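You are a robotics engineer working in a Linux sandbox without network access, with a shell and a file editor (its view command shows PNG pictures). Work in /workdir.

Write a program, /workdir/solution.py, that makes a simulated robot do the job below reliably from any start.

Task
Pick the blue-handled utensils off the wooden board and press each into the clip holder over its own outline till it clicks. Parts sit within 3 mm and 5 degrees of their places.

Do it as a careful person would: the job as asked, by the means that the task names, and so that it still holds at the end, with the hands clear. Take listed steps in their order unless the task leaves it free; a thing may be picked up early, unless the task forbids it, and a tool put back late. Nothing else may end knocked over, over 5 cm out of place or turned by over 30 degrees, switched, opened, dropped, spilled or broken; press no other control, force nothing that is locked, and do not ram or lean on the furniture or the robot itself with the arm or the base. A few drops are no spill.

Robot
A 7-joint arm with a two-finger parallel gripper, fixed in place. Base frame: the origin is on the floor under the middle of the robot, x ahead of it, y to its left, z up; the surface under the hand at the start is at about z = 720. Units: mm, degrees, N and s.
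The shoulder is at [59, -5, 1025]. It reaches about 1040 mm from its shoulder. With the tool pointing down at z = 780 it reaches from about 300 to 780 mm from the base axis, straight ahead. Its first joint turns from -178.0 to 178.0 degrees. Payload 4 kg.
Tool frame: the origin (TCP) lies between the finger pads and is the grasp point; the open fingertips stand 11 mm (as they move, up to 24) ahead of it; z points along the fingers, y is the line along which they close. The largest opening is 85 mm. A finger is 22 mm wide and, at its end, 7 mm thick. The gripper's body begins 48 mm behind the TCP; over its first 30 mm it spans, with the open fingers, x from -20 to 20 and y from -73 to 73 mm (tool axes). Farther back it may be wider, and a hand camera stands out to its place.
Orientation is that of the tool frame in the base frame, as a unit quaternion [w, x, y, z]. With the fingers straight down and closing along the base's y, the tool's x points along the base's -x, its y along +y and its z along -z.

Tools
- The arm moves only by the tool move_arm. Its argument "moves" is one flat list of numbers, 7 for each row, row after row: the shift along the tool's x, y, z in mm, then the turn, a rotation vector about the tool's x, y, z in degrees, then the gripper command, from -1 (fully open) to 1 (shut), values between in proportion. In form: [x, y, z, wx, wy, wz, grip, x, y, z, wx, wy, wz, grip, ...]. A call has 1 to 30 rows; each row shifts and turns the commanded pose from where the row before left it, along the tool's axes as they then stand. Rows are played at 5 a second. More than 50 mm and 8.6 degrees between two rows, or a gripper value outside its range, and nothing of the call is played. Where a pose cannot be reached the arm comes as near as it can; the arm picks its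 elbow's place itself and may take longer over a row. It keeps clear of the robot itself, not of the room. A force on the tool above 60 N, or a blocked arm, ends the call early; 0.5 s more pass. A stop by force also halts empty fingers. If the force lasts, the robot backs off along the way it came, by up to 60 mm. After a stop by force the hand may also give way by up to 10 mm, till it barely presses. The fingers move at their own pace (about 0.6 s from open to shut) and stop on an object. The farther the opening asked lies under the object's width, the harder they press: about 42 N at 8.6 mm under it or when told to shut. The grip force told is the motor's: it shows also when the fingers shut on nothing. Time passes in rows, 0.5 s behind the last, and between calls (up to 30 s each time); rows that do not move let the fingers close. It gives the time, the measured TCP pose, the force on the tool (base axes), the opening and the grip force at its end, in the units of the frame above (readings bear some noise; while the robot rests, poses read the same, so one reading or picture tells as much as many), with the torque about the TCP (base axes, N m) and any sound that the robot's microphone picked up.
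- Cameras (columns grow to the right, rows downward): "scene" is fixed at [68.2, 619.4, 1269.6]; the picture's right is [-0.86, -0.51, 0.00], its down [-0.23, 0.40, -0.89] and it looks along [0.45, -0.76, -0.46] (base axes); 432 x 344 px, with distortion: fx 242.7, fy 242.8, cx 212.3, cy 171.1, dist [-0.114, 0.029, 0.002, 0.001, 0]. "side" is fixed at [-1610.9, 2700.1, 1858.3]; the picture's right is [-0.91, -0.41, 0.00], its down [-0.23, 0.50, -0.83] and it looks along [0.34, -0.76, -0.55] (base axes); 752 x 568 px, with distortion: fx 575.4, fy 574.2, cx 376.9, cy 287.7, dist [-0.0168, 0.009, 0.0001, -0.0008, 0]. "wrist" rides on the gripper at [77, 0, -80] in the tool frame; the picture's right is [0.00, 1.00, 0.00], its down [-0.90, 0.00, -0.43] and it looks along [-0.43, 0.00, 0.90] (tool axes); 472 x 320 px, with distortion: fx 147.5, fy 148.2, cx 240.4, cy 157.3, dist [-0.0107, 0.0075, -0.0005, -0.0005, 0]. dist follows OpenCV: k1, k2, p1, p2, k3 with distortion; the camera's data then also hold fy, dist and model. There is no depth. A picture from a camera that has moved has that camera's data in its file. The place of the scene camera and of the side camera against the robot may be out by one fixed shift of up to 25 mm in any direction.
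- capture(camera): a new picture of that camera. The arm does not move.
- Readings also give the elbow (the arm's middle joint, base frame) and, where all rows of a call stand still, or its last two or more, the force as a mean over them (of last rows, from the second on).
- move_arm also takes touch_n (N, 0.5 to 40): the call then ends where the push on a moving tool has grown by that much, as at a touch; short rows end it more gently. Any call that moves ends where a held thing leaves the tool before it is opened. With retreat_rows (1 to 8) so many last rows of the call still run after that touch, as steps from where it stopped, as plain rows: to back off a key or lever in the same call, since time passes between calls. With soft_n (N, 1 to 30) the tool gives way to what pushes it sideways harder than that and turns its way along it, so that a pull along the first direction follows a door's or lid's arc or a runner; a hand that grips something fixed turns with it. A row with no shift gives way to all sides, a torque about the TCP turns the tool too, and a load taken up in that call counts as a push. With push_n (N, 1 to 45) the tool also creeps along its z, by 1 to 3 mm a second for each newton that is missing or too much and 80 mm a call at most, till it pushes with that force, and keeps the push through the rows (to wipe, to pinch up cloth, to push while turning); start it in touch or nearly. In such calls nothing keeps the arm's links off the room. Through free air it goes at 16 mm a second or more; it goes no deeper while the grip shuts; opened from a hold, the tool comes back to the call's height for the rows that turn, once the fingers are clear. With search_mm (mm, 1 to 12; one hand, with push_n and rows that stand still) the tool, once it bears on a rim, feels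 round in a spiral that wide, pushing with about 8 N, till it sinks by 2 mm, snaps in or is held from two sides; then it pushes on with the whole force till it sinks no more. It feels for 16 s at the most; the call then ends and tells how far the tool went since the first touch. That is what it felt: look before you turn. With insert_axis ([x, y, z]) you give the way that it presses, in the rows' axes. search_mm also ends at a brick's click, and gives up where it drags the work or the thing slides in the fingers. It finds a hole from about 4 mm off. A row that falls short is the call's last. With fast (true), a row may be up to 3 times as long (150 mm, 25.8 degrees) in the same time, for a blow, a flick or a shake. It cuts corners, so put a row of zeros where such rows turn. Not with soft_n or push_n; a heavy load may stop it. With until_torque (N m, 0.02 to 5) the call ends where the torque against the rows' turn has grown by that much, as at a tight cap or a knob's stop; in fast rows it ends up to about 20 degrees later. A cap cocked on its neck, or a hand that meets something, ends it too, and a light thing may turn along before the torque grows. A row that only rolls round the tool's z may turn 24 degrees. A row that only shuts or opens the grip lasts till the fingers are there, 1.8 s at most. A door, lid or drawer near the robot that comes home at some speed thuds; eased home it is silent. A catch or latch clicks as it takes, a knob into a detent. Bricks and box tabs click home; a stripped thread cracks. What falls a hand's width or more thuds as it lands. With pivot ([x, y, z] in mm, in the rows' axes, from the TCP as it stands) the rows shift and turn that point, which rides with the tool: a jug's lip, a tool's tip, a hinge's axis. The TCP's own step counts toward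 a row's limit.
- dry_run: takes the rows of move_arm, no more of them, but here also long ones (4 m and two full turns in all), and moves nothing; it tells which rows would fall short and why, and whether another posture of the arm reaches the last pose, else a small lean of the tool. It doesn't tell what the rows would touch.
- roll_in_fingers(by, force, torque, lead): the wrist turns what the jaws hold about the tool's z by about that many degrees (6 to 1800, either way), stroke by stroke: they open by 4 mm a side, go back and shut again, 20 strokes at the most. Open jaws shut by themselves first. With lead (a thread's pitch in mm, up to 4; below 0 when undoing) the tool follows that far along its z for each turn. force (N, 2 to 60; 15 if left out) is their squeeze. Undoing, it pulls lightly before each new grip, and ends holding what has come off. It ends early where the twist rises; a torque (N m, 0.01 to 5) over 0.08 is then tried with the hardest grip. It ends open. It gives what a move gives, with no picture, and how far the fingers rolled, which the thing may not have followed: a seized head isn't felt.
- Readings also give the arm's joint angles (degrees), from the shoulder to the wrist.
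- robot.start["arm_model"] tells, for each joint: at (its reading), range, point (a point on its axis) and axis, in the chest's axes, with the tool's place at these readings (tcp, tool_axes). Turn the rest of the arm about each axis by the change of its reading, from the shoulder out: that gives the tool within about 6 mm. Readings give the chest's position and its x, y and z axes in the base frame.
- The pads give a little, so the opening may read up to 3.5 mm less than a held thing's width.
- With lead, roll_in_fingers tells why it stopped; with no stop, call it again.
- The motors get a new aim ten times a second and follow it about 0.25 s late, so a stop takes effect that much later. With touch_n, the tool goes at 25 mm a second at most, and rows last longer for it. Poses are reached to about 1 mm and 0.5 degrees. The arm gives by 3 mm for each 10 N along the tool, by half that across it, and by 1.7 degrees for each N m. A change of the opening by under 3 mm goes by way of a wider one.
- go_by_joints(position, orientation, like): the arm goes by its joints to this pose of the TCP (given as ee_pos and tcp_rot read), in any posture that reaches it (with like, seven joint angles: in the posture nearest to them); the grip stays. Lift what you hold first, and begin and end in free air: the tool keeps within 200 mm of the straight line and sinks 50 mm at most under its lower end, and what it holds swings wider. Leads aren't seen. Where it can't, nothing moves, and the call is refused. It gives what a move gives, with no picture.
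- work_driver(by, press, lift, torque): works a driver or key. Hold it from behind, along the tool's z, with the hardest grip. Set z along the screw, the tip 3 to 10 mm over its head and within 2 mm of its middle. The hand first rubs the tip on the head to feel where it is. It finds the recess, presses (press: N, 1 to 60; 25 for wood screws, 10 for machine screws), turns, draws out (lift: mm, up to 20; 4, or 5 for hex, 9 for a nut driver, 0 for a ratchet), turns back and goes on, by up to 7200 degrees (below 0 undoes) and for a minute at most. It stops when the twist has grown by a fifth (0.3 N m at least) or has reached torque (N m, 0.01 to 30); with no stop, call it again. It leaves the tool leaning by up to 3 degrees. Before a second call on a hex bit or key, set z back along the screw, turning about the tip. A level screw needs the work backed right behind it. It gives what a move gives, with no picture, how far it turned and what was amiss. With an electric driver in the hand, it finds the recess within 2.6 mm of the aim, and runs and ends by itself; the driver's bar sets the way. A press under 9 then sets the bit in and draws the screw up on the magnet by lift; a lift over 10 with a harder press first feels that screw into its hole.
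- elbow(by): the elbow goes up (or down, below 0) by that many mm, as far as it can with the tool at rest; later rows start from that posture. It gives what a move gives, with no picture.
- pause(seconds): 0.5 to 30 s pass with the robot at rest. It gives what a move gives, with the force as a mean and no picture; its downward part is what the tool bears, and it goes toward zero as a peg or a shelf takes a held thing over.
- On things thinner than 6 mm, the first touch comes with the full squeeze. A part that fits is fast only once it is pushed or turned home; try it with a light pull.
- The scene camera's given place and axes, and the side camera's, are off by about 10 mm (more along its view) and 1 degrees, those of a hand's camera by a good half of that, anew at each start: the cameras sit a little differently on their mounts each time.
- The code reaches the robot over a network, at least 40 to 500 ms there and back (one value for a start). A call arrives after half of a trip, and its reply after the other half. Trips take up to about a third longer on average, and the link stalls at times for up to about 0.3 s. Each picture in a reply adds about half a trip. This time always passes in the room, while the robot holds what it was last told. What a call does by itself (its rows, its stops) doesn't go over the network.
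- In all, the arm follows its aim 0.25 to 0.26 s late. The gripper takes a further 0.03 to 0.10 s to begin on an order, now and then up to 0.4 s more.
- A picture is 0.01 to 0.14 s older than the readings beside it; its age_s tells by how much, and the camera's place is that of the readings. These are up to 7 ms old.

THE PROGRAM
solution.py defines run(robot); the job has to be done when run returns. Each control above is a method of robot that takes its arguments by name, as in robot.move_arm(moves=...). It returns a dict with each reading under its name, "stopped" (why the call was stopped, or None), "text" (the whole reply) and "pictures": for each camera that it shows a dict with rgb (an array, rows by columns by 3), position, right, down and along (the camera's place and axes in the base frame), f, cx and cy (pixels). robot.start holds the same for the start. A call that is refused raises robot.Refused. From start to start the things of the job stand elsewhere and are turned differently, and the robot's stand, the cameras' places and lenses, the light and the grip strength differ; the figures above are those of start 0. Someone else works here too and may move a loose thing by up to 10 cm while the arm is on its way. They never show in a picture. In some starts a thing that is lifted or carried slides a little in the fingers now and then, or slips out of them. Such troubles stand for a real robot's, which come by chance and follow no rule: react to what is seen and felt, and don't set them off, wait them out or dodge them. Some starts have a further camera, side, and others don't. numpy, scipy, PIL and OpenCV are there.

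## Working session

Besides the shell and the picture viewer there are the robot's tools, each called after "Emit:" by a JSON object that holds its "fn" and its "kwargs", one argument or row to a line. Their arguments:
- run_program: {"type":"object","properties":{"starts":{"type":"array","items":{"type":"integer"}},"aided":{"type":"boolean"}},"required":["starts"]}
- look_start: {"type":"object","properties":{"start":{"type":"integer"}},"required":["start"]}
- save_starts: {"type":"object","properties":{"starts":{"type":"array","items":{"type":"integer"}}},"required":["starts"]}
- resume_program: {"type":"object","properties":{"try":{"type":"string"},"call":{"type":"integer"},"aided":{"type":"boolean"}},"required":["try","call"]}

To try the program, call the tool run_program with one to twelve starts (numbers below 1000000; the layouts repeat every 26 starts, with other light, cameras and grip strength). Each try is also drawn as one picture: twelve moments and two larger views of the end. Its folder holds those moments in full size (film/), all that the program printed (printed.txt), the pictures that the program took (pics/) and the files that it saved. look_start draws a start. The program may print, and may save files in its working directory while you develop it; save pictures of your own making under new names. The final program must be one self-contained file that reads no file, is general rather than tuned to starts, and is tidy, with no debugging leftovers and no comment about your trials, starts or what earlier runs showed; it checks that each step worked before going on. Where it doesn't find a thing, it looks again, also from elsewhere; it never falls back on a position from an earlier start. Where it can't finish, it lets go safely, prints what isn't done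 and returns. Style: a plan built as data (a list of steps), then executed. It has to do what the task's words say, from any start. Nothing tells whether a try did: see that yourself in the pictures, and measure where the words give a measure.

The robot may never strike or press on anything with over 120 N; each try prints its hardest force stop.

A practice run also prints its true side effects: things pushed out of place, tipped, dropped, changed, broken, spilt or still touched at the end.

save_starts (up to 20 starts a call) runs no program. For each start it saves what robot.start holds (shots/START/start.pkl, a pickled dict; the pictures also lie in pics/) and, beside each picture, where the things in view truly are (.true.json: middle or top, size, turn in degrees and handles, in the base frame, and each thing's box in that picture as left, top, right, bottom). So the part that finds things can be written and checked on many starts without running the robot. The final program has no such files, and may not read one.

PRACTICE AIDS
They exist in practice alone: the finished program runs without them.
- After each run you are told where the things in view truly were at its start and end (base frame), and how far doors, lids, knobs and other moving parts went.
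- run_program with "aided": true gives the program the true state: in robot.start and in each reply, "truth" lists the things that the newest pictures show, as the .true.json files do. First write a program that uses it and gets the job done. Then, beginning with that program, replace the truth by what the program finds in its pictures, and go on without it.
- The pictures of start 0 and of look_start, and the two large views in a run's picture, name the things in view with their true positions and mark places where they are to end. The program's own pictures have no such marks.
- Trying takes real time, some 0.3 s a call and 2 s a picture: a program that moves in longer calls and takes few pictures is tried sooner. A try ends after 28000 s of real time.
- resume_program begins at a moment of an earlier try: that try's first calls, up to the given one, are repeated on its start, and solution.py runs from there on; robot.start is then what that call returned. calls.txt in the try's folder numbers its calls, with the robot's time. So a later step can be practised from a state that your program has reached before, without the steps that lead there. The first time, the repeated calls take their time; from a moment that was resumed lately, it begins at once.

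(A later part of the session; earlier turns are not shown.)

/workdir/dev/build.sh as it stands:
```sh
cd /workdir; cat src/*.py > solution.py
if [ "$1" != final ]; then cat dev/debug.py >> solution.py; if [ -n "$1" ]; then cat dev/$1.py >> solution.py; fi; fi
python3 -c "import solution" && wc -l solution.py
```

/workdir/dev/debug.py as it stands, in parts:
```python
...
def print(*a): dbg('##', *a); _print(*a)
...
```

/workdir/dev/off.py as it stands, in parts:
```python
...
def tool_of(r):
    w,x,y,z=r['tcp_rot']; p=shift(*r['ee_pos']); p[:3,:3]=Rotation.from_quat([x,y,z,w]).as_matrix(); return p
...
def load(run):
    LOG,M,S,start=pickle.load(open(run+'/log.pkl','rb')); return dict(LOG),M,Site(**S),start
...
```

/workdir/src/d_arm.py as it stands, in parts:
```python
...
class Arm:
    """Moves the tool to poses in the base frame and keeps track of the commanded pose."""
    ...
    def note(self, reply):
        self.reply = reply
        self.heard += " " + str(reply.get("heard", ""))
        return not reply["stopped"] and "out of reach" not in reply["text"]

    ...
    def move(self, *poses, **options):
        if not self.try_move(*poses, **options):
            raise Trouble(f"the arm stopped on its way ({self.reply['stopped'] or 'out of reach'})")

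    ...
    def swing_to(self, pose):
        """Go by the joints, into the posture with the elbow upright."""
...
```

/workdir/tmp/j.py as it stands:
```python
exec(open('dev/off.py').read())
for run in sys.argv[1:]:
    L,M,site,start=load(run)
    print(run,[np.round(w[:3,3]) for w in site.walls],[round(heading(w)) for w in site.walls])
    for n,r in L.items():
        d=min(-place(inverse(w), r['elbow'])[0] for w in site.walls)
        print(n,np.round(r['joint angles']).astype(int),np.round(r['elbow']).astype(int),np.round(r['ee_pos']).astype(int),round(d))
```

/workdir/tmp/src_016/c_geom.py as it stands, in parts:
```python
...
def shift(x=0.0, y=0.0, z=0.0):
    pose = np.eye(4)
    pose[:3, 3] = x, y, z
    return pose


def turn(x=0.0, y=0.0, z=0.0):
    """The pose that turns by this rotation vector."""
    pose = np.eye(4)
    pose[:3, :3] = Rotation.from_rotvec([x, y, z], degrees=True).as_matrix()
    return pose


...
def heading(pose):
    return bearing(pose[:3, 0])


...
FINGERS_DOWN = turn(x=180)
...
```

Emit:
{"fn": "run_program", "kwargs": {
  "starts": [67,54,56,60,65,55,52,53]
}}

```text
start 67: the program ran to its end; ended at 412 s after 241 calls; force stops 0; side effects: none; picture: runs/017_start67/film.png
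truly, at the start (base frame, mm): blue-handled portion scoop middle [665.0, 278.0, 741.0], turned -87.0 degrees; blue-handled basting brush middle [655.0, 360.0, 740.0], turned 91.0 degrees; blue-handled whisk middle [681.0, 202.0, 747.0], turned 93.0 degrees; blue-handled lemon reamer middle [645.0, -444.0, 737.0], turned -91.0 degrees; blue-handled meat mallet middle [675.0, -313.0, 744.0], turned 92.0 degrees; small end plug middle [583.0, 459.0, 735.0], turned 0.0 degrees; rinse nozzle middle [629.0, 459.0, 735.0], turned 0.0 degrees; rinse nozzle middle [583.0, 511.0, 735.0], turned 0.0 degrees; rinse nozzle block middle [629.0, 485.0, 726.0], turned -90.0 degrees; rinse nozzle middle [675.0, 459.0, 735.0], turned 0.0 degrees; small end plug middle [629.0, 511.0, 735.0], turned 0.0 degrees; rinse nozzle middle [675.0, 511.0, 735.0], turned 0.0 degrees
truly, at the end (base frame, mm): blue-handled portion scoop middle [662.0, 15.0, 758.0], turned -89.0 degrees; blue-handled basting brush middle [667.0, -45.0, 764.0], turned -90.0 degrees; blue-handled whisk middle [677.0, -105.0, 764.0], turned -90.0 degrees; blue-handled lemon reamer middle [655.0, -165.0, 764.0], turned -90.0 degrees; blue-handled meat mallet middle [667.0, -225.0, 764.0], turned -90.0 degrees; utensil clip holder middle [675.0, -105.0, 750.0], turned -90.0 degrees; long wooden board middle [710.0, -15.0, 726.0], turned -90.0 degrees; dessert fork middle [852.0, -60.0, 742.0], turned 93.0 degrees; soup spoon middle [845.0, -310.0, 738.0], turned 84.0 degrees; red-handled portion scoop middle [845.0, 260.0, 741.0], turned 4.0 degrees
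seat the basting brush: it has been moved
All five utensils sit in their clips.

start 54: the program ran to its end; ended at 578 s after 396 calls; force stops 0; side effects: none; picture: runs/017_start54/film.png
truly, at the start (base frame, mm): blue-handled portion scoop middle [615.0, 278.0, 741.0], turned -87.0 degrees; blue-handled basting brush middle [620.0, 354.0, 740.0], turned 88.0 degrees; blue-handled whisk middle [631.0, 202.0, 747.0], turned 93.0 degrees; blue-handled lemon reamer middle [594.0, -442.0, 737.0], turned 93.0 degrees; blue-handled meat mallet middle [625.0, -313.0, 744.0], turned 92.0 degrees
truly, at the end (base frame, mm): blue-handled portion scoop middle [612.0, 15.0, 758.0], turned -90.0 degrees; blue-handled basting brush middle [617.0, -45.0, 764.0], turned -90.0 degrees; blue-handled whisk middle [626.0, -105.0, 764.0], turned -90.0 degrees; blue-handled lemon reamer middle [267.0, 62.0, 737.0], turned 137.0 degrees; blue-handled meat mallet middle [625.0, -313.0, 744.0], turned 92.0 degrees
t the meat mallet: the arm stopped on its way (out of reach)
seat the meat mallet: the arm stopped on its way (out of reach)
seat the meat mallet: the arm stopped on its way (out of reach)
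seat the meat mallet: the arm stopped on its way (out of reach)
check the clips: the arm stopped on its way (out of reach)
check the clips: the arm stopped on its way (out of reach)
check the clips: the arm stopped on its way (out of reach)
seat the whisk: the arm stopped on its way (out of reach)
seat the whisk: the arm stopped on its way (out of reach)
seat the whisk: the arm stopped on its way (out of reach)
seat the whisk: the arm stopped on its way (out of reach)
seat the whisk: the arm stopped on its way (out of reach)
seat the basting brush: the arm stopped on its way (out of reach)
seat the basting brush: the arm stopped on its way (out of reach)
seat the basting brush: the arm stopped on its way (out of reach)
seat the basting brush: the arm stopped on its way (out of reach)
seat the basting brush: the arm stopped on its way (out of reach)
seat the portion scoop: the arm stopped on its way (out of reach)
seat the portion scoop: the arm stopped on its way (out of reach)
seat the portion scoop: the arm stopped on its way (out of reach)
seat the portion scoop: the arm stopped on its way (out of reach)
seat the portion scoop: the arm stopped on its way (out of reach)
seat the lemon reamer: the arm stopped on its way (out of reach)
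seat the lemon reamer: the arm stopped on its way (out of reach)
seat the lemon reamer: the arm stopped on its way (out of reach)
seat the lemon reamer: the arm stopped on its way (out of reach)
seat the lemon reamer: the arm stopped on its way (out of reach)
seat the meat mallet: the arm stopped on its way (out of reach)
seat the meat mallet: the arm stopped on its way (out of reach)
seat the meat mallet: the arm stopped on its way (out of reach)
seat the meat mallet: the arm stopped on its way (out of reach)
seat the meat mallet: the arm stopped on its way (out of reach)
check the clips: the arm stopped on its way (out of reach)
check the clips: the arm stopped on its way (out of reach)
check the clips: the arm stopped on its way (out of reach)
withdraw: the arm stopped on its way (out of reach)
withdraw: the arm stopped on its way (out of reach)
withdraw: the arm stopped on its way (out of reach)
withdraw: the arm stopped on its way (out of reach)
withdraw: the arm stopped on its way (out of reach)
Not seated: lemon reamer, meat mallet

start 56: the program ran to its end; ended at 372 s after 220 calls; force stops 0; side effects: none; picture: runs/017_start56/film.png
truly, at the start (base frame, mm): blue-handled portion scoop middle [615.0, 428.0, 741.0], turned -87.0 degrees; blue-handled basting brush middle [620.0, 504.0, 740.0], turned 88.0 degrees; blue-handled whisk middle [631.0, 352.0, 747.0], turned 93.0 degrees; blue-handled lemon reamer middle [658.0, -313.0, 737.0], turned -89.0 degrees; blue-handled meat mallet middle [625.0, -163.0, 744.0], turned 92.0 degrees; utensil clip holder middle [625.0, 45.0, 750.0], turned -90.0 degrees; soup spoon middle [795.0, -160.0, 738.0], turned 84.0 degrees; long wooden board middle [660.0, 135.0, 726.0], turned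 -90.0 degrees
truly, at the end (base frame, mm): blue-handled portion scoop middle [612.0, 165.0, 758.0], turned -90.0 degrees; blue-handled basting brush middle [617.0, 105.0, 764.0], turned -90.0 degrees; blue-handled whisk middle [627.0, 45.0, 764.0], turned -90.0 degrees; blue-handled lemon reamer middle [605.0, -15.0, 764.0], turned -90.0 degrees; blue-handled meat mallet middle [617.0, -75.0, 764.0], turned -90.0 degrees; utensil clip holder middle [625.0, 45.0, 750.0], turned -90.0 degrees; long wooden board middle [660.0, 135.0, 726.0], turned -90.0 degrees; dessert fork middle [802.0, 90.0, 742.0], turned 93.0 degrees; soup spoon middle [795.0, -160.0, 738.0], turned 84.0 degrees; red-handled portion scoop middle [795.0, 410.0, 741.0], turned 4.0 degrees
All five utensils sit in their clips.

start 60: the program ran to its end; ended at 395 s after 239 calls; force stops 0; side effects: none; picture: runs/017_start60/film.png
truly, at the start (base frame, mm): blue-handled portion scoop middle [615.0, 328.0, 741.0], turned -87.0 degrees; blue-handled basting brush middle [620.0, 404.0, 740.0], turned 88.0 degrees; blue-handled whisk middle [631.0, 252.0, 747.0], turned 93.0 degrees; blue-handled lemon reamer middle [586.0, -390.0, 741.0], turned 105.0 degrees; blue-handled meat mallet middle [625.0, -263.0, 744.0], turned 92.0 degrees; small end plug middle [533.0, 509.0, 735.0], turned 0.0 degrees; rinse nozzle middle [579.0, 509.0, 735.0], turned 0.0 degrees; long wooden board middle [660.0, 35.0, 726.0], turned -90.0 degrees; rinse nozzle middle [625.0, 509.0, 735.0], turned 0.0 degrees; red-handled portion scoop middle [795.0, 310.0, 741.0], turned 4.0 degrees; utensil clip holder middle [625.0, -55.0, 750.0], turned -90.0 degrees; rinse nozzle block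 middle [579.0, 535.0, 726.0], turned -90.0 degrees; rinse nozzle middle [533.0, 561.0, 735.0], turned 0.0 degrees; small end plug middle [579.0, 561.0, 735.0], turned 0.0 degrees
truly, at the end (base frame, mm): blue-handled portion scoop middle [612.0, 65.0, 758.0], turned -90.0 degrees; blue-handled basting brush middle [617.0, 5.0, 764.0], turned -90.0 degrees; blue-handled whisk middle [626.0, -54.0, 764.0], turned -90.0 degrees; blue-handled lemon reamer middle [605.0, -115.0, 764.0], turned -90.0 degrees; blue-handled meat mallet middle [617.0, -175.0, 764.0], turned -90.0 degrees; utensil clip holder middle [625.0, -55.0, 750.0], turned -90.0 degrees; long wooden board middle [660.0, 35.0, 726.0], turned -90.0 degrees; dessert fork middle [802.0, -10.0, 742.0], turned 93.0 degrees; soup spoon middle [795.0, -260.0, 738.0], turned 84.0 degrees; red-handled portion scoop middle [795.0, 310.0, 741.0], turned 4.0 degrees
seat the basting brush: it has been moved
All five utensils sit in their clips.

start 65: the program ran to its end; ended at 399 s after 206 calls; force stops 0; side effects: none; picture: runs/017_start65/film.png
truly, at the start (base frame, mm): blue-handled portion scoop middle [627.0, -146.0, 735.0], turned 3.0 degrees; blue-handled basting brush middle [598.0, -467.0, 740.0], turned 51.0 degrees; blue-handled whisk middle [624.0, -338.0, 747.0], turned 48.0 degrees; blue-handled lemon reamer middle [141.0, -755.0, 741.0], turned 61.0 degrees; blue-handled meat mallet middle [256.0, -699.0, 744.0], turned 47.0 degrees; utensil clip holder middle [403.0, -551.0, 750.0], turned -135.0 degrees; long wooden board middle [492.0, -512.0, 726.0], turned -135.0 degrees
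truly, at the end (base frame, mm): blue-handled portion scoop middle [479.0, -457.0, 758.0], turned -134.0 degrees; blue-handled basting brush middle [440.0, -503.0, 764.0], turned -135.0 degrees; blue-handled whisk middle [405.0, -552.0, 764.0], turned -135.0 degrees; blue-handled lemon reamer middle [347.0, -579.0, 764.0], turned -135.0 degrees; blue-handled meat mallet middle [313.0, -630.0, 764.0], turned -135.0 degrees; utensil clip holder middle [403.0, -551.0, 750.0], turned -135.0 degrees; long wooden board middle [492.0, -513.0, 726.0], turned -135.0 degrees; dessert fork middle [560.0, -645.0, 742.0], turned 48.0 degrees; soup spoon middle [379.0, -817.0, 738.0], turned 39.0 degrees; red-handled portion scoop middle [781.0, -413.0, 741.0], turned -41.0 degrees
All five utensils sit in their clips.

start 55: the program ran to its end; ended at 284 s after 183 calls; force stops 0; side effects: none; picture: runs/017_start55/film.png
truly, at the start (base frame, mm): blue-handled portion scoop middle [615.0, 378.0, 741.0], turned -87.0 degrees; blue-handled basting brush middle [620.0, 454.0, 740.0], turned 88.0 degrees; blue-handled whisk middle [520.0, 263.0, 742.0], turned 92.0 degrees; blue-handled lemon reamer middle [609.0, -288.0, 749.0], turned -87.0 degrees; blue-handled meat mallet middle [541.0, -211.0, 740.0], turned 81.0 degrees; utensil clip holder middle [625.0, -5.0, 750.0], turned -90.0 degrees; soup spoon middle [795.0, -210.0, 738.0], turned 84.0 degrees
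truly, at the end (base frame, mm): blue-handled portion scoop middle [612.0, 115.0, 758.0], turned -90.0 degrees; blue-handled basting brush middle [617.0, 55.0, 764.0], turned -90.0 degrees; blue-handled whisk middle [626.0, -5.0, 764.0], turned -90.0 degrees; blue-handled lemon reamer middle [605.0, -65.0, 764.0], turned -90.0 degrees; blue-handled meat mallet middle [617.0, -125.0, 764.0], turned -90.0 degrees; utensil clip holder middle [625.0, -5.0, 750.0], turned -90.0 degrees; long wooden board middle [660.0, 85.0, 726.0], turned -90.0 degrees; dessert fork middle [802.0, 40.0, 742.0], turned 93.0 degrees; soup spoon middle [795.0, -210.0, 738.0], turned 84.0 degrees; red-handled portion scoop middle [795.0, 360.0, 741.0], turned 4.0 degrees
All five utensils sit in their clips.

start 52: the program ran to its end; ended at 270 s after 172 calls; force stops 0; side effects: none; picture: runs/017_start52/film.png
truly, at the start (base frame, mm): blue-handled portion scoop middle [615.0, 328.0, 741.0], turned -87.0 degrees; blue-handled basting brush middle [620.0, 404.0, 740.0], turned 88.0 degrees; blue-handled whisk middle [846.0, 154.0, 741.0], turned -93.0 degrees; blue-handled lemon reamer middle [609.0, -338.0, 749.0], turned -87.0 degrees; blue-handled meat mallet middle [625.0, -263.0, 744.0], turned 92.0 degrees; utensil clip holder middle [625.0, -55.0, 750.0], turned -90.0 degrees; soup spoon middle [795.0, -260.0, 738.0], turned 84.0 degrees; long wooden board middle [660.0, 35.0, 726.0], turned -90.0 degrees
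truly, at the end (base frame, mm): blue-handled portion scoop middle [612.0, 65.0, 758.0], turned -90.0 degrees; blue-handled basting brush middle [617.0, 5.0, 764.0], turned -90.0 degrees; blue-handled whisk middle [626.0, -55.0, 764.0], turned -90.0 degrees; blue-handled lemon reamer middle [605.0, -115.0, 764.0], turned -90.0 degrees; blue-handled meat mallet middle [617.0, -175.0, 764.0], turned -90.0 degrees; utensil clip holder middle [625.0, -55.0, 750.0], turned -90.0 degrees; long wooden board middle [660.0, 35.0, 726.0], turned -90.0 degrees; dessert fork middle [802.0, -10.0, 742.0], turned 93.0 degrees; soup spoon middle [795.0, -260.0, 738.0], turned 84.0 degrees; red-handled portion scoop middle [795.0, 310.0, 741.0], turned 4.0 degrees
All five utensils sit in their clips.

start 53: the program ran to its end; ended at 357 s after 227 calls; force stops 0; side effects: none; picture: runs/017_start53/film.png
truly, at the start (base frame, mm): blue-handled portion scoop middle [525.0, 8.0, 735.0], turned 78.0 degrees; blue-handled basting brush middle [620.0, 254.0, 740.0], turned 88.0 degrees; blue-handled whisk middle [631.0, 102.0, 747.0], turned 93.0 degrees; blue-handled lemon reamer middle [609.0, -488.0, 749.0], turned -87.0 degrees; blue-handled meat mallet middle [625.0, -413.0, 744.0], turned 92.0 degrees; utensil clip holder middle [625.0, -205.0, 750.0], turned -90.0 degrees; long wooden board middle [660.0, -115.0, 726.0], turned -90.0 degrees
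truly, at the end (base frame, mm): blue-handled portion scoop middle [612.0, -85.0, 758.0], turned -90.0 degrees; blue-handled basting brush middle [617.0, -145.0, 764.0], turned -90.0 degrees; blue-handled whisk middle [626.0, -204.0, 764.0], turned -90.0 degrees; blue-handled lemon reamer middle [605.0, -265.0, 764.0], turned -90.0 degrees; blue-handled meat mallet middle [617.0, -325.0, 764.0], turned -90.0 degrees; utensil clip holder middle [625.0, -205.0, 750.0], turned -90.0 degrees; long wooden board middle [660.0, -115.0, 726.0], turned -90.0 degrees; dessert fork middle [802.0, -160.0, 742.0], turned 93.0 degrees; soup spoon middle [795.0, -410.0, 738.0], turned 84.0 degrees; red-handled portion scoop middle [795.0, 160.0, 741.0], turned 4.0 degrees
seat the lemon reamer: the handle is not between the fingers
All five utensils sit in their clips.
```

```bash
cd /workdir; grep -v "^## " runs/017_start54/dbg.txt | sed -n '20,75p' | cut -c1-220; grep "^## " runs/017_start54/dbg.txt | head -8
```

```text
   grasp [ 0.   0.  16.5 -0.   0.  -0. ] 36 0s
[105] held [ -1.5   0.  -19.    0.   -3.3  -0. ] share 1.01 w 22.1
   [106] stop: stopped in row 7: the held thing left the tool; the commande  [568.8 119.3 842.2] F [-0.4 -1.3 -0.5] M [0.12, -0.04, -0.03] w 0.0 
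[119] holder again [ 624.9 -105.4  738.7] 0.1 mount [-4.7  0.2  7.8 -0.4 -0.1 -0.4]
[136] survey {'mallet': '(52,-206,4 h-178 p1 r-0)', 'reamer': '(8,-333,-3 h-176 p4 r0)', 'scoop': '(-62,384,5 h2 p3 r-0)'} walls ['(36,-384,-19 h-90 p0 r0)', '(36,686,-19 h90 p0 r0)'] board (36,89,-7 h-0 p0 r0) [174.  40
[141] inspect portion scoop True (-61,384,6 h2 p3 r-0) 2s
   grasp [-0.   0.  16.5 -0.  -0.   0. ] 36 0s
[150] held [ -1.    0.  -17.    0.   -3.4  -0. ] share 1.04 w 22.1
[152] held [ -1.3   0.  -17.1   0.   -3.3  -0. ] share 0.99 w 22.1
   [160] stop: None snap [567.   14.8 780.6] F [-0.1 -0.2  4.1] M [-0.01, 0.26, -0.01] w 22.1 
   [161] stop: None  [567.   14.8 780.6] F [-1.2 -1.5  8.7] M [0.0, 0.19, 0.0] w 22.1 
[161] pressed True [ 0.2 -0.7  0.4  0.  -0.4  0. ] F [-1.4  0.   8.4]
[164] sits portion scoop True
[170] inspect lemon reamer True (6,-335,-4 h-176 p3 r0) 3s
   grasp [16.  -4.8 23.5 12.  -0.   0. ] 36 1s
[192] holder again [ 624.9 -105.6  738.7] 0.1 mount [-4.7  0.2  7.8 -0.4 -0.1 -0.4]
[209] survey {'mallet': '(52,-206,4 h-178 p0 r-0)'} walls ['(36,-383,-19 h-90 p0 r0)', '(36,686,-19 h90 p0 r0)'] board (36,90,-7 h0 p0 r0) [174. 408.] 10s
[220] holder again [ 624.9 -105.4  738.7] 0.1 mount [-4.7  0.2  7.8 -0.4 -0.1 -0.4]
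[237] survey {'mallet': '(51,-206,4 h-178 p1 r-0)', 'reamer': '(15,-357,-5 h-174 p4 r-0)'} walls ['(36,-383,-19 h-90 p0 r0)', '(36,685,-19 h90 p0 r0)'] board (36,90,-7 h-0 p0 r0) [174. 408.] 10s
[243] inspect lemon reamer True (13,-354,-4 h-171 p3 r-90) 3s
   grasp [13.8 -6.7 15.6 24.  -8.   0. ] 29 2s
   [249] stop: stopped in row 14: the force on the tool changed by as much   [ 625.1 -454.3  750.7] F [-0.3 -0.3  1.1] M [-0.03, -0.03, -0.02] w 28.6 
[252] held [ -19.     0.   -17.9 -113.4    8.     9.3] share 0.72 w 16.8
   [253] stop: None  [464.7  -6.4 839.3] F [-0.1 -0.2 -0.6] M [0.06, -0.01, -0.01] w 16.9 REACH
   [254] stop: None  [463.   -6.7 839.3] F [-0.5  0.6 -1.2] M [0.02, 0.03, -0.04] w 16.9 REACH
   [255] stop: None  [461.4  -6.7 839.6] F [ 0.1 -0.2 -2.2] M [0.06, 0.04, 0.0] w 16.9 REACH
   [256] stop: None  [462.7  -6.5 819.8] F [-0.3  0.7 -0.6] M [0.05, 0.03, 0.0] w 16.9 REACH
   [259] stop: None  [452.6  -8.9 845. ] F [-0.4 -0.5 -0.1] M [-0.01, 0.0, 0.01] w 32.3 REACH
   [261] stop: None  [442.3 -11.2 864.5] F [ 0.2 -0.5 -0.4] M [-0.01, 0.0, 0.02] w 32.3 REACH
   [264] stop: None  [ 560.5 -101.1  874.8] F [0.3 0.6 0.2] M [0.0, -0.02, 0.04] w 32.3 REACH
   [266] stop: None  [562.9 -99.6 885.4] F [-0.8 -0.4  0.1] M [0.02, 0.0, 0.0] w 32.3 REACH
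   [268] stop: None  [564.  -98.9 900.1] F [-0.4  0.1 -0.1] M [0.01, 0.0, 0.05] w 32.3 REACH
   [270] stop: None  [564.7 -97.  911.6] F [-0.8 -1.  -0.1] M [0.01, 0.01, 0.0] w 32.3 REACH
   [272] stop: None  [565.6 -96.9 918.8] F [ 0.1 -0.9  0.3] M [-0.01, 0.0, 0.03] w 32.3 REACH
   [274] stop: None  [566.1 -96.  930.1] F [-1.  -0.4 -0.2] M [-0.01, 0.0, 0.01] w 32.3 REACH
   [276] stop: None  [565.9 -94.5 940.3] F [-0.2  0.5 -0.2] M [-0.02, 0.0, 0.02] w 32.3 REACH
   [278] stop: None  [566.2 -93.2 950.1] F [-0.1  0.4 -0.1] M [0.01, 0.0, -0.02] w 32.3 REACH
   [280] stop: None  [566.5 -92.9 955.1] F [-0.6 -0.1  0.1] M [-0.02, -0.06, 0.01] w 32.3 REACH
   [282] stop: None  [566.6 -91.5 965.5] F [-0.2 -0.7  0.8] M [0.02, -0.03, 0.0] w 32.3 REACH
   [284] stop: None  [566.8 -90.7 976.9] F [ 0.4 -0.1  0.3] M [0.03, 0.0, 0.01] w 32.3 REACH
   [286] stop: None  [566.8 -88.5 986.6] F [ 0.3  0.3 -0.1] M [0.01, 0.01, 0.05] w 32.3 REACH
   [288] stop: None  [566.8 -88.6 991.5] F [-0.9  0.1 -0.5] M [-0.01, 0.02, 0.0] w 32.3 REACH
   [290] stop: None  [566.9 -87.  998.2] F [0.8 0.3 0. ] M [-0.03, 0.01, 0.02] w 32.3 REACH
   [292] stop: None  [ 566.2  -85.9 1004.1] F [ 0.1 -0.1 -0.4] M [0.01, 0.02, -0.03] w 32.3 REACH
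   [294] stop: None  [ 566.2  -86.5 1007. ] F [-0.5 -0.4 -0.6] M [0.03, 0.0, 0.0] w 32.3 REACH
   [296] stop: None  [ 565.2  -84.7 1016.6] F [-0.6 -0.4  0.7] M [-0.01, -0.01, 0.03] w 32.3 REACH
   [298] stop: None  [ 565.4  -83.3 1022. ] F [ 0.5 -0.5  0.5] M [0.05, -0.02, 0.01] w 32.3 REACH
   [300] stop: None  [ 565.   -82.7 1026.5] F [0.  0.2 0. ] M [0.02, -0.03, 0.01] w 32.3 REACH
   [302] stop: None  [ 564.9  -82.3 1031.4] F [-0.1  0.  -0.6] M [-0.01, -0.03, -0.01] w 32.3 REACH
   [304] stop: None  [ 564.7  -81.5 1036.3] F [-0.3  0.6  0. ] M [0.01, 0.01, -0.02] w 32.3 REACH
   [306] stop: None  [ 564.1  -80.3 1041.3] F [ 0.2 -0.3 -1.3] M [0.02, -0.03, 0.02] w 32.3 REACH
   [308] stop: None  [ 563.9  -79.2 1046.2] F [-0.2 -0.1 -0.4] M [-0.02, -0.03, -0.01] w 32.3 REACH
   [310] stop: None  [ 563.5  -78.7 1052.4] F [ 0.1 -0.2  1.6] M [-0.01, 0.01, -0.04] w 32.3 REACH
   [312] stop: None  [ 562.7  -78.  1056.5] F [-0.4 -0.2  0.7] M [0.01, 0.03, -0.01] w 32.3 REACH
   [314] stop: None  [ 562.8  -77.9 1060.4] F [ 0.3 -0.3  0.5] M [0.02, 0.02, 0.02] w 32.3 REACH
   [316] stop: None  [ 562.2  -76.5 1064.9] F [ 0.5 -0.9 -1.5] M [-0.02, 0.01, -0.03] w 32.3 REACH
## seat the portion scoop: the arm stopped on its way (stopped in row 7: the held thing left the tool; the commanded pose is now the measured one)
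## seat the lemon reamer: the handle is not between the fingers
## seat the lemon reamer: it is not in sight
## seat the lemon reamer: the arm stopped on its way (out of reach)
## seat the lemon reamer: the arm stopped on its way (out of reach)
## seat the lemon reamer: the arm stopped on its way (out of reach)
## seat the meat mallet: the arm stopped on its way (out of reach)
## seat the meat mallet: the arm stopped on its way (out of reach)
```

View /workdir/runs/017_start54/film.png

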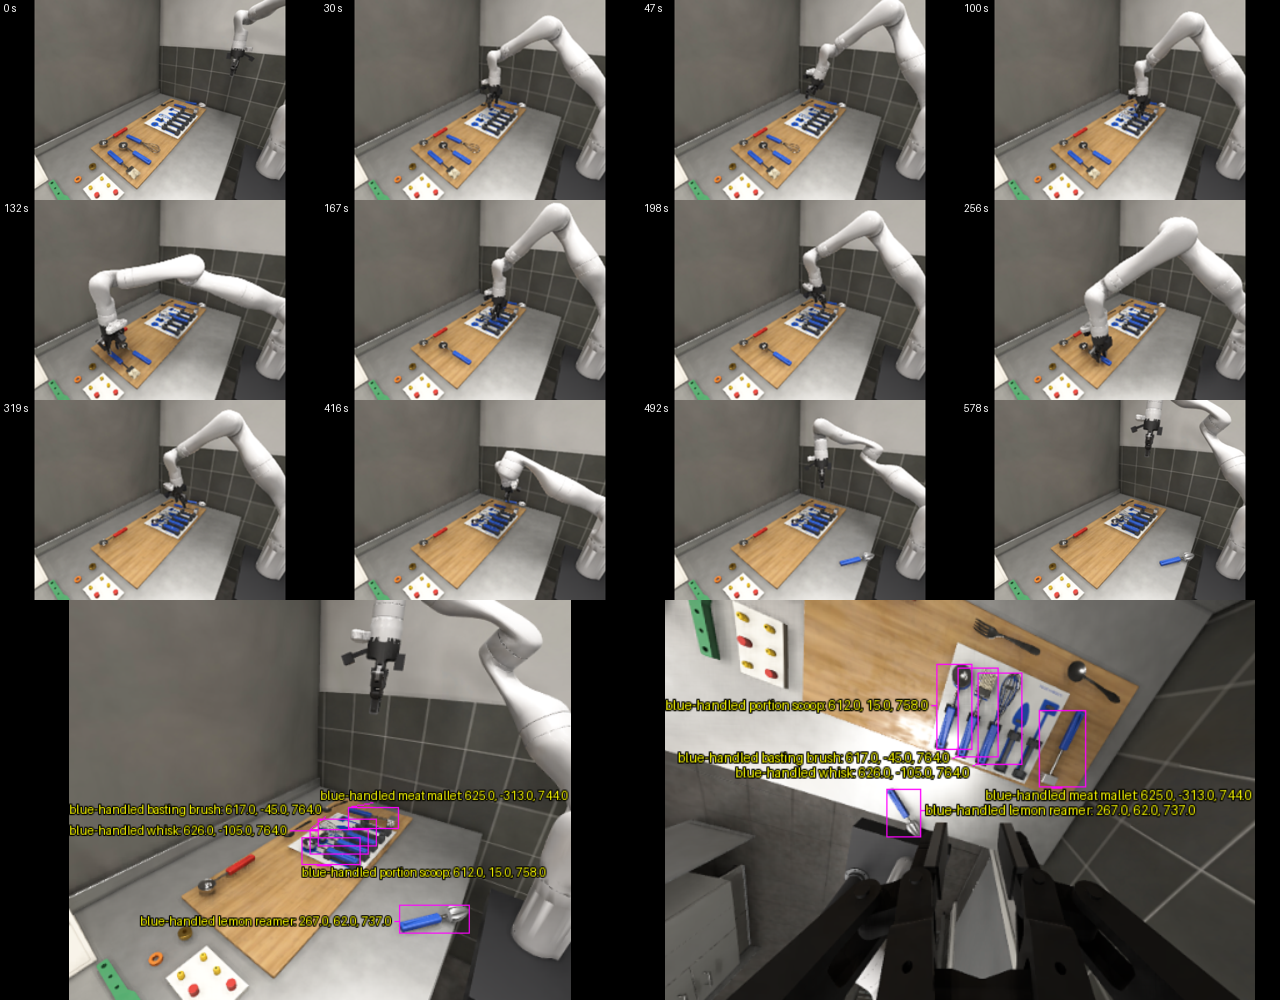

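```bash
cd /workdir; python3 tmp/j.py runs/017_start54 | awk '$1>=165 && $1<=270'; python3 - <<'E'
exec(open('dev/off.py').read())
L,M,site,start=load('runs/017_start54'); print(start['arm_model']['range'])
for n in (168,170,176,237,241,243,248,252,263): 
    if n in L: print(n, heading(tool_of(L[n])), L[n]['text'][:100])
E
sed -n '170,182p;243,264p' runs/017_start54/calls.txt | cut -c1-200
```

```text
168 [   6   66   66   63  -36   68 -133] [ 446   28 1186] [ 620 -334  861] 517
170 [  -7   67   65   46  -35   76 -131] [ 446  -59 1184] [ 629 -417  898] 430
175 [ -15   69   56   53  -46   68 -120] [ 439 -106 1173] [ 614 -427  802] 383
184 [-3 44  6 76 11 66 62] [ 356  -21 1325] [ 585 -125  868] 468
186 [26 47 31 85  7 54 -8] [ 340  132 1311] [596 -65 858] 447
188 [-26  51   2  68 -25  75  38] [ 351 -148 1290] [ 596 -144  859] 341
190 [ -5  48  21  72 -26  76 -30] [ 368  -34 1309] [585 -85 869] 455
192 [ -4  46  12  74 -10  61  18] [ 362  -27 1319] [ 626 -104  854] 462
195 [ 40  36  13  81  -8  63 -25] [ 257  155 1364] [508 282 910] 423
197 [19 28 13 97 -8 56 -3] [ 248   60 1396] [509  82 911] 518
199 [ -4  29  16  95 -10  57  23] [ 263  -18 1389] [ 513 -115  911] 472
201 [-26  39  16  76 -11  66  44] [ 294 -122 1351] [ 512 -314  912] 368
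203 [-28  45   8  69 -22  52  45] [ 317 -146 1321] [ 662 -313  911] 344
205 [ -6  35  12  88 -20  40  28] [ 302  -30 1370] [ 662 -115  912] 459
207 [ 22  35  20  89 -15  38   3] [ 287   90 1372] [660  86 912] 489
209 [ 43  44  25  74 -11  47 -21] [ 276  193 1331] [658 285 911] 386
212 [ 0 44 11 77  7 65 65] [ 355   -3 1323] [ 583 -124  867] 486
214 [28 47 35 86  4 54 -5] [ 338  142 1308] [595 -64 858] 437
216 [-24  51   7  68 -28  76  40] [ 358 -136 1291] [ 595 -145  857] 353
218 [ -3  48  26  72 -29  78 -28] [ 375  -22 1304] [585 -85 868] 467
220 [ -2  46  16  74 -14  61  20] [ 364  -18 1316] [ 625 -106  854] 472
223 [ 42  37  17  81 -11  64 -23] [ 252  162 1359] [510 283 911] 417
225 [ 23  28  19  97 -11  56   0] [ 247   76 1395] [510  83 912] 503
227 [ -2  29  20  96 -12  56  25] [ 267   -9 1392] [ 510 -115  908] 480
229 [-24  40  20  77 -14  66  46] [ 305 -115 1348] [ 511 -314  909] 374
231 [-26  45  14  68 -26  54  47] [ 324 -137 1322] [ 663 -312  912] 353
233 [ -3  36  17  88 -24  41  31] [ 307  -19 1367] [ 662 -115  910] 470
235 [ 24  35  23  89 -17  39   5] [ 285   92 1366] [659  84 913] 486
237 [ 45  44  29  74 -15  48 -18] [ 272  206 1325] [658 285 912] 373
241 [  13   70   75   76  -47   55 -123] [ 448   79 1159] [ 614 -344  841] 500
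243 [   2   68   75   64  -45   61 -122] [ 453    6 1175] [ 624 -419  888] 495
248 [  -6   76   69   52  -47   66 -121] [ 467  -57 1118] [ 627 -436  791] 432
252 [  -9   78   68   50  -47   64 -122] [ 467  -74 1108] [ 626 -454  776] 415
[[-175.0, 175.0], [-126.0, 126.0], [-175.0, 175.0], [2.0, 145.0], [-175.0, 175.0], [-117.0, 117.0], [-175.0, 175.0]]
168 -178.0334025706025 taken
170 -177.94478892052032 taken
237 0.09878572886158611 taken
241 -174.79955420102345 taken
243 -174.79955420102345 taken
248 -172.29259010312677 taken
252 -172.26924293422343 taken
170 289.7 s capture
171 294.6 s move_arm
172 295.8 s move_arm
173 297.1 s move_arm
174 298.3 s move_arm
175 298.5 s capture
176 302.1 s move_arm
177 303.2 s move_arm
178 304.7 s move_arm
179 305.9 s move_arm
180 307.8 s move_arm
181 314.5 s move_arm
182 317.3 s move_arm
243 420.4 s capture
244 426.9 s move_arm
245 428.1 s move_arm
246 429.4 s move_arm
247 430.6 s move_arm
248 430.8 s capture
249 434.4 s move_arm
250 435.7 s move_arm
251 437.1 s move_arm
252 437.3 s capture
253 443.9 s move_arm
254 445.4 s move_arm
255 447.0 s move_arm
256 449.4 s move_arm
257 450.4 s move_arm
258 451.5 s move_arm
259 452.8 s move_arm
260 453.6 s move_arm
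261 454.9 s move_arm
262 455.7 s move_arm
263 457.7 s move_arm
264 462.7 s move_arm
```

```bash
cd /workdir; cat > solution.py <<'E'
def run(robot):
    print(robot.start['text'][:1200]); print(robot.start['joint angles'], robot.start['tcp_rot'])
    r=robot.elbow(by=400); print(r['text'][:600]); print(r['joint angles'], r['ee_pos'])
    r=robot.elbow(by=400); print(r['text'][:200]); print(r['joint angles'], r['ee_pos'])
E
```

```text
(no output)
```

Emit:
{"fn": "resume_program", "kwargs": {
  "try": "017_start54",
  "call": 253
}}

```text
start 54: the program ran to its end; ended at 444 s after 2 calls; force stops 0; side effects: blue reamer is still touched; picture: runs/018_start54/film.png
truly, at the start (base frame, mm): blue-handled portion scoop middle [615.0, 278.0, 741.0], turned -87.0 degrees; blue-handled basting brush middle [620.0, 354.0, 740.0], turned 88.0 degrees; blue-handled whisk middle [631.0, 202.0, 747.0], turned 93.0 degrees; blue-handled lemon reamer middle [594.0, -442.0, 737.0], turned 93.0 degrees; blue-handled meat mallet middle [625.0, -313.0, 744.0], turned 92.0 degrees
truly, at the end (base frame, mm): blue-handled portion scoop middle [612.0, 15.0, 758.0], turned -90.0 degrees; blue-handled basting brush middle [617.0, -45.0, 764.0], turned -90.0 degrees; blue-handled whisk middle [626.0, -105.0, 764.0], turned -90.0 degrees; blue-handled lemon reamer middle [485.0, -29.0, 827.0], turned -166.0 degrees; blue-handled meat mallet middle [625.0, -313.0, 744.0], turned 92.0 degrees; utensil clip holder middle [625.0, -105.0, 750.0], turned -90.0 degrees; long wooden board middle [660.0, -15.0, 726.0], turned -90.0 degrees; dessert fork middle [802.0, -60.0, 742.0], turned 93.0 degrees; red-handled portion scoop middle [795.0,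 260.0, 741.0], turned 4.0 degrees; soup spoon middle [795.0, -310.0, 738.0], turned 84.0 degrees
t: 441.9
ee_pos: [466.5, -11.0, 837.1]
tcp_rot: [-0.2, 0.806, -0.505, 0.235]
contact_force: [-0.5, 0.4, -1.3]
moment: [0.02, 0.02, 0.03]
gripper_width: 17.3
grasp_force: 24.3
joint angles: [-40.8, 34.9, -42.6, 144.8, -23.8, -30.0, -28.4]
elbow: [233.9, -158.5, 1375.4]
out of reach, approached as far as the arm can: row 23 (row 23: joint 4 at its end (1 is at the shoulder); short by 26.0 mm and 7.0 degrees)
joints allow a turn about the tool's z of: [200.0, -210.0]
chest position: [0.0, -0.0, 1024.6]
chest axes: [[1.0, 0.0, 0.0], [0.0, 1.0, 0.0], [0.0, 0.0, 1.0]]
[-40.8, 34.9, -42.6, 144.8, -23.8, -30.0, -28.4] [-0.2, 0.806, -0.505, 0.235]
t: 443.1
ee_pos: [466.9, -11.0, 837.8]
tcp_rot: [-0.199, 0.806, -0.505, 0.235]
contact_force: [0.5, 0.4, -0.9]
moment: [0.03, 0.03, -0.03]
gripper_width: 17.3
grasp_force: 24.1
joint angles: [-38.9, 33.7, -39.7, 144.8, -20.3, -29.0, -32.2]
elbow: [233.1, -150.6, 1378.2]
out of reach, approached as far as the arm can: row 1
chest position: [0.0, -0.0, 1024.6]
chest axes: [[1.0, 0.0, 0.0], [0.0, 1.0, 0.0], [0.0, 0.0, 1.0]]
[-38.9, 33.7, -39.7, 144.8, -20.3, -29.0, -32.2] [466.9, -11.0, 837.8]
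t: 444.0
ee_pos: [466.9, -11.0, 837.7]
tcp_rot: [-0.199, 0.806, -0.505, 0.235]
contact_force: [-0.4, 0.4, -1.7]
moment: [0.03, 0.04, 0.02]
gripper_width: 17.3
grasp_force: 23.7
joint angles: [-38.9, 3
[-38.9, 33.7, -39.7, 144.8, -20.3, -29.0, -32.2] [466.9, -11.0, 837.7]
```

```bash
cd /workdir; cat > dev/e5.py <<'E'

def run(robot):
    arm=Arm(robot); P=lambda s:_print(s,np.round(arm.joints).astype(int).tolist(),round(arm.reply['t']))
    H=lambda x,y,z,h: shift(x,y,z)@turn(z=h)@FINGERS_DOWN
    arm.swing_to(H(560,0,1000,0)); P('swing')
    arm.move(H(560,0,880,0)); P('down')
    arm.move(H(560,-100,880,-90)); P('-90')
    arm.move(H(560,-200,880,-178)); P('-178')
    arm.move(rest=10); P('rest')
    arm.note(robot.elbow(by=400)); P('elbow')
    arm.move(H(560,-200,850,-178)); P('down')
    arm.move(H(560,-150,880,-178)); P('side')
    arm.move(H(560,-200,880,-178)); P('back')
    arm.move(rest=10); P('rest')
    arm.move(H(560,-100,880,-90)); P('-90')
    arm.move(H(560,0,880,0)); P('0')
    arm.note(robot.elbow(by=400)); P('elbow')
    arm.move(H(560,-100,880,90)); P('90')
    arm.note(robot.elbow(by=400)); P('elbow')
    arm.move(H(560,-100,880,175)); P('175')
    arm.note(robot.elbow(by=400)); P('elbow')
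    arm.move(H(560,-100,850,175)); P('down')
    arm.move(H(560,-100,880,90),H(560,0,880,0)); P('0')
E
sh dev/build.sh e5
```

```text
1355 solution.py
```

Emit:
{"fn": "resume_program", "kwargs": {
  "try": "017_start52",
  "call": 1
}}

```text
start 52: the program ran to its end; ended at 49 s after 19 calls; force stops 0; side effects: none; picture: runs/019_start52/film.png
truly, at the start (base frame, mm): blue-handled portion scoop middle [615.0, 328.0, 741.0], turned -87.0 degrees; blue-handled basting brush middle [620.0, 404.0, 740.0], turned 88.0 degrees; blue-handled whisk middle [846.0, 154.0, 741.0], turned -93.0 degrees; blue-handled lemon reamer middle [609.0, -338.0, 749.0], turned -87.0 degrees; blue-handled meat mallet middle [625.0, -263.0, 744.0], turned 92.0 degrees; utensil clip holder middle [625.0, -55.0, 750.0], turned -90.0 degrees; soup spoon middle [795.0, -260.0, 738.0], turned 84.0 degrees; long wooden board middle [660.0, 35.0, 726.0], turned -90.0 degrees
truly, at the end (base frame, mm): blue-handled portion scoop middle [615.0, 328.0, 741.0], turned -87.0 degrees; blue-handled basting brush middle [620.0, 404.0, 740.0], turned 88.0 degrees; blue-handled whisk middle [846.0, 154.0, 741.0], turned -93.0 degrees; blue-handled lemon reamer middle [609.0, -338.0, 749.0], turned -87.0 degrees; blue-handled meat mallet middle [625.0, -263.0, 744.0], turned 92.0 degrees; utensil clip holder middle [625.0, -55.0, 750.0], turned -90.0 degrees; long wooden board middle [660.0, 35.0, 726.0], turned -90.0 degrees; dessert fork middle [802.0, -10.0, 742.0], turned 93.0 degrees; soup spoon middle [795.0, -260.0, 738.0], turned 84.0 degrees; red-handled portion scoop middle [795.0, 310.0, 741.0], turned 4.0 degrees
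swing [0, 28, 0, 78, 0, 74, 0] 8
down [0, 35, 0, 90, 0, 55, 0] 9
-90 [3, 37, 24, 88, -17, 58, -64] 12
-178 [3, 45, 45, 82, -34, 66, -130] 16
rest [3, 45, 45, 82, -34, 66, -130] 18
elbow [-10, 40, 22, 82, -16, 61, -143] 20
down [-10, 43, 22, 84, -18, 57, -142] 21
side [-3, 39, 23, 86, -17, 59, -148] 22
back [-10, 40, 22, 82, -16, 61, -143] 23
rest [-10, 40, 22, 82, -16, 61, -144] 26
-90 [-12, 36, -1, 87, 0, 57, -79] 29
0 [-15, 38, -24, 89, 18, 57, -14] 32
elbow [-10, 36, -16, 89, 11, 56, -9] 33
90 [-34, 42, -38, 87, 28, 61, 79] 36
elbow [-15, 36, -6, 87, 4, 56, 98] 38
175 [-30, 40, -31, 86, 22, 59, 169] 41
elbow [-26, 39, -24, 87, 17, 58, 173] 42
down [-28, 42, -28, 89, 23, 55, 168] 43
0 [10, 35, 16, 90, -11, 56, 10] 49
```

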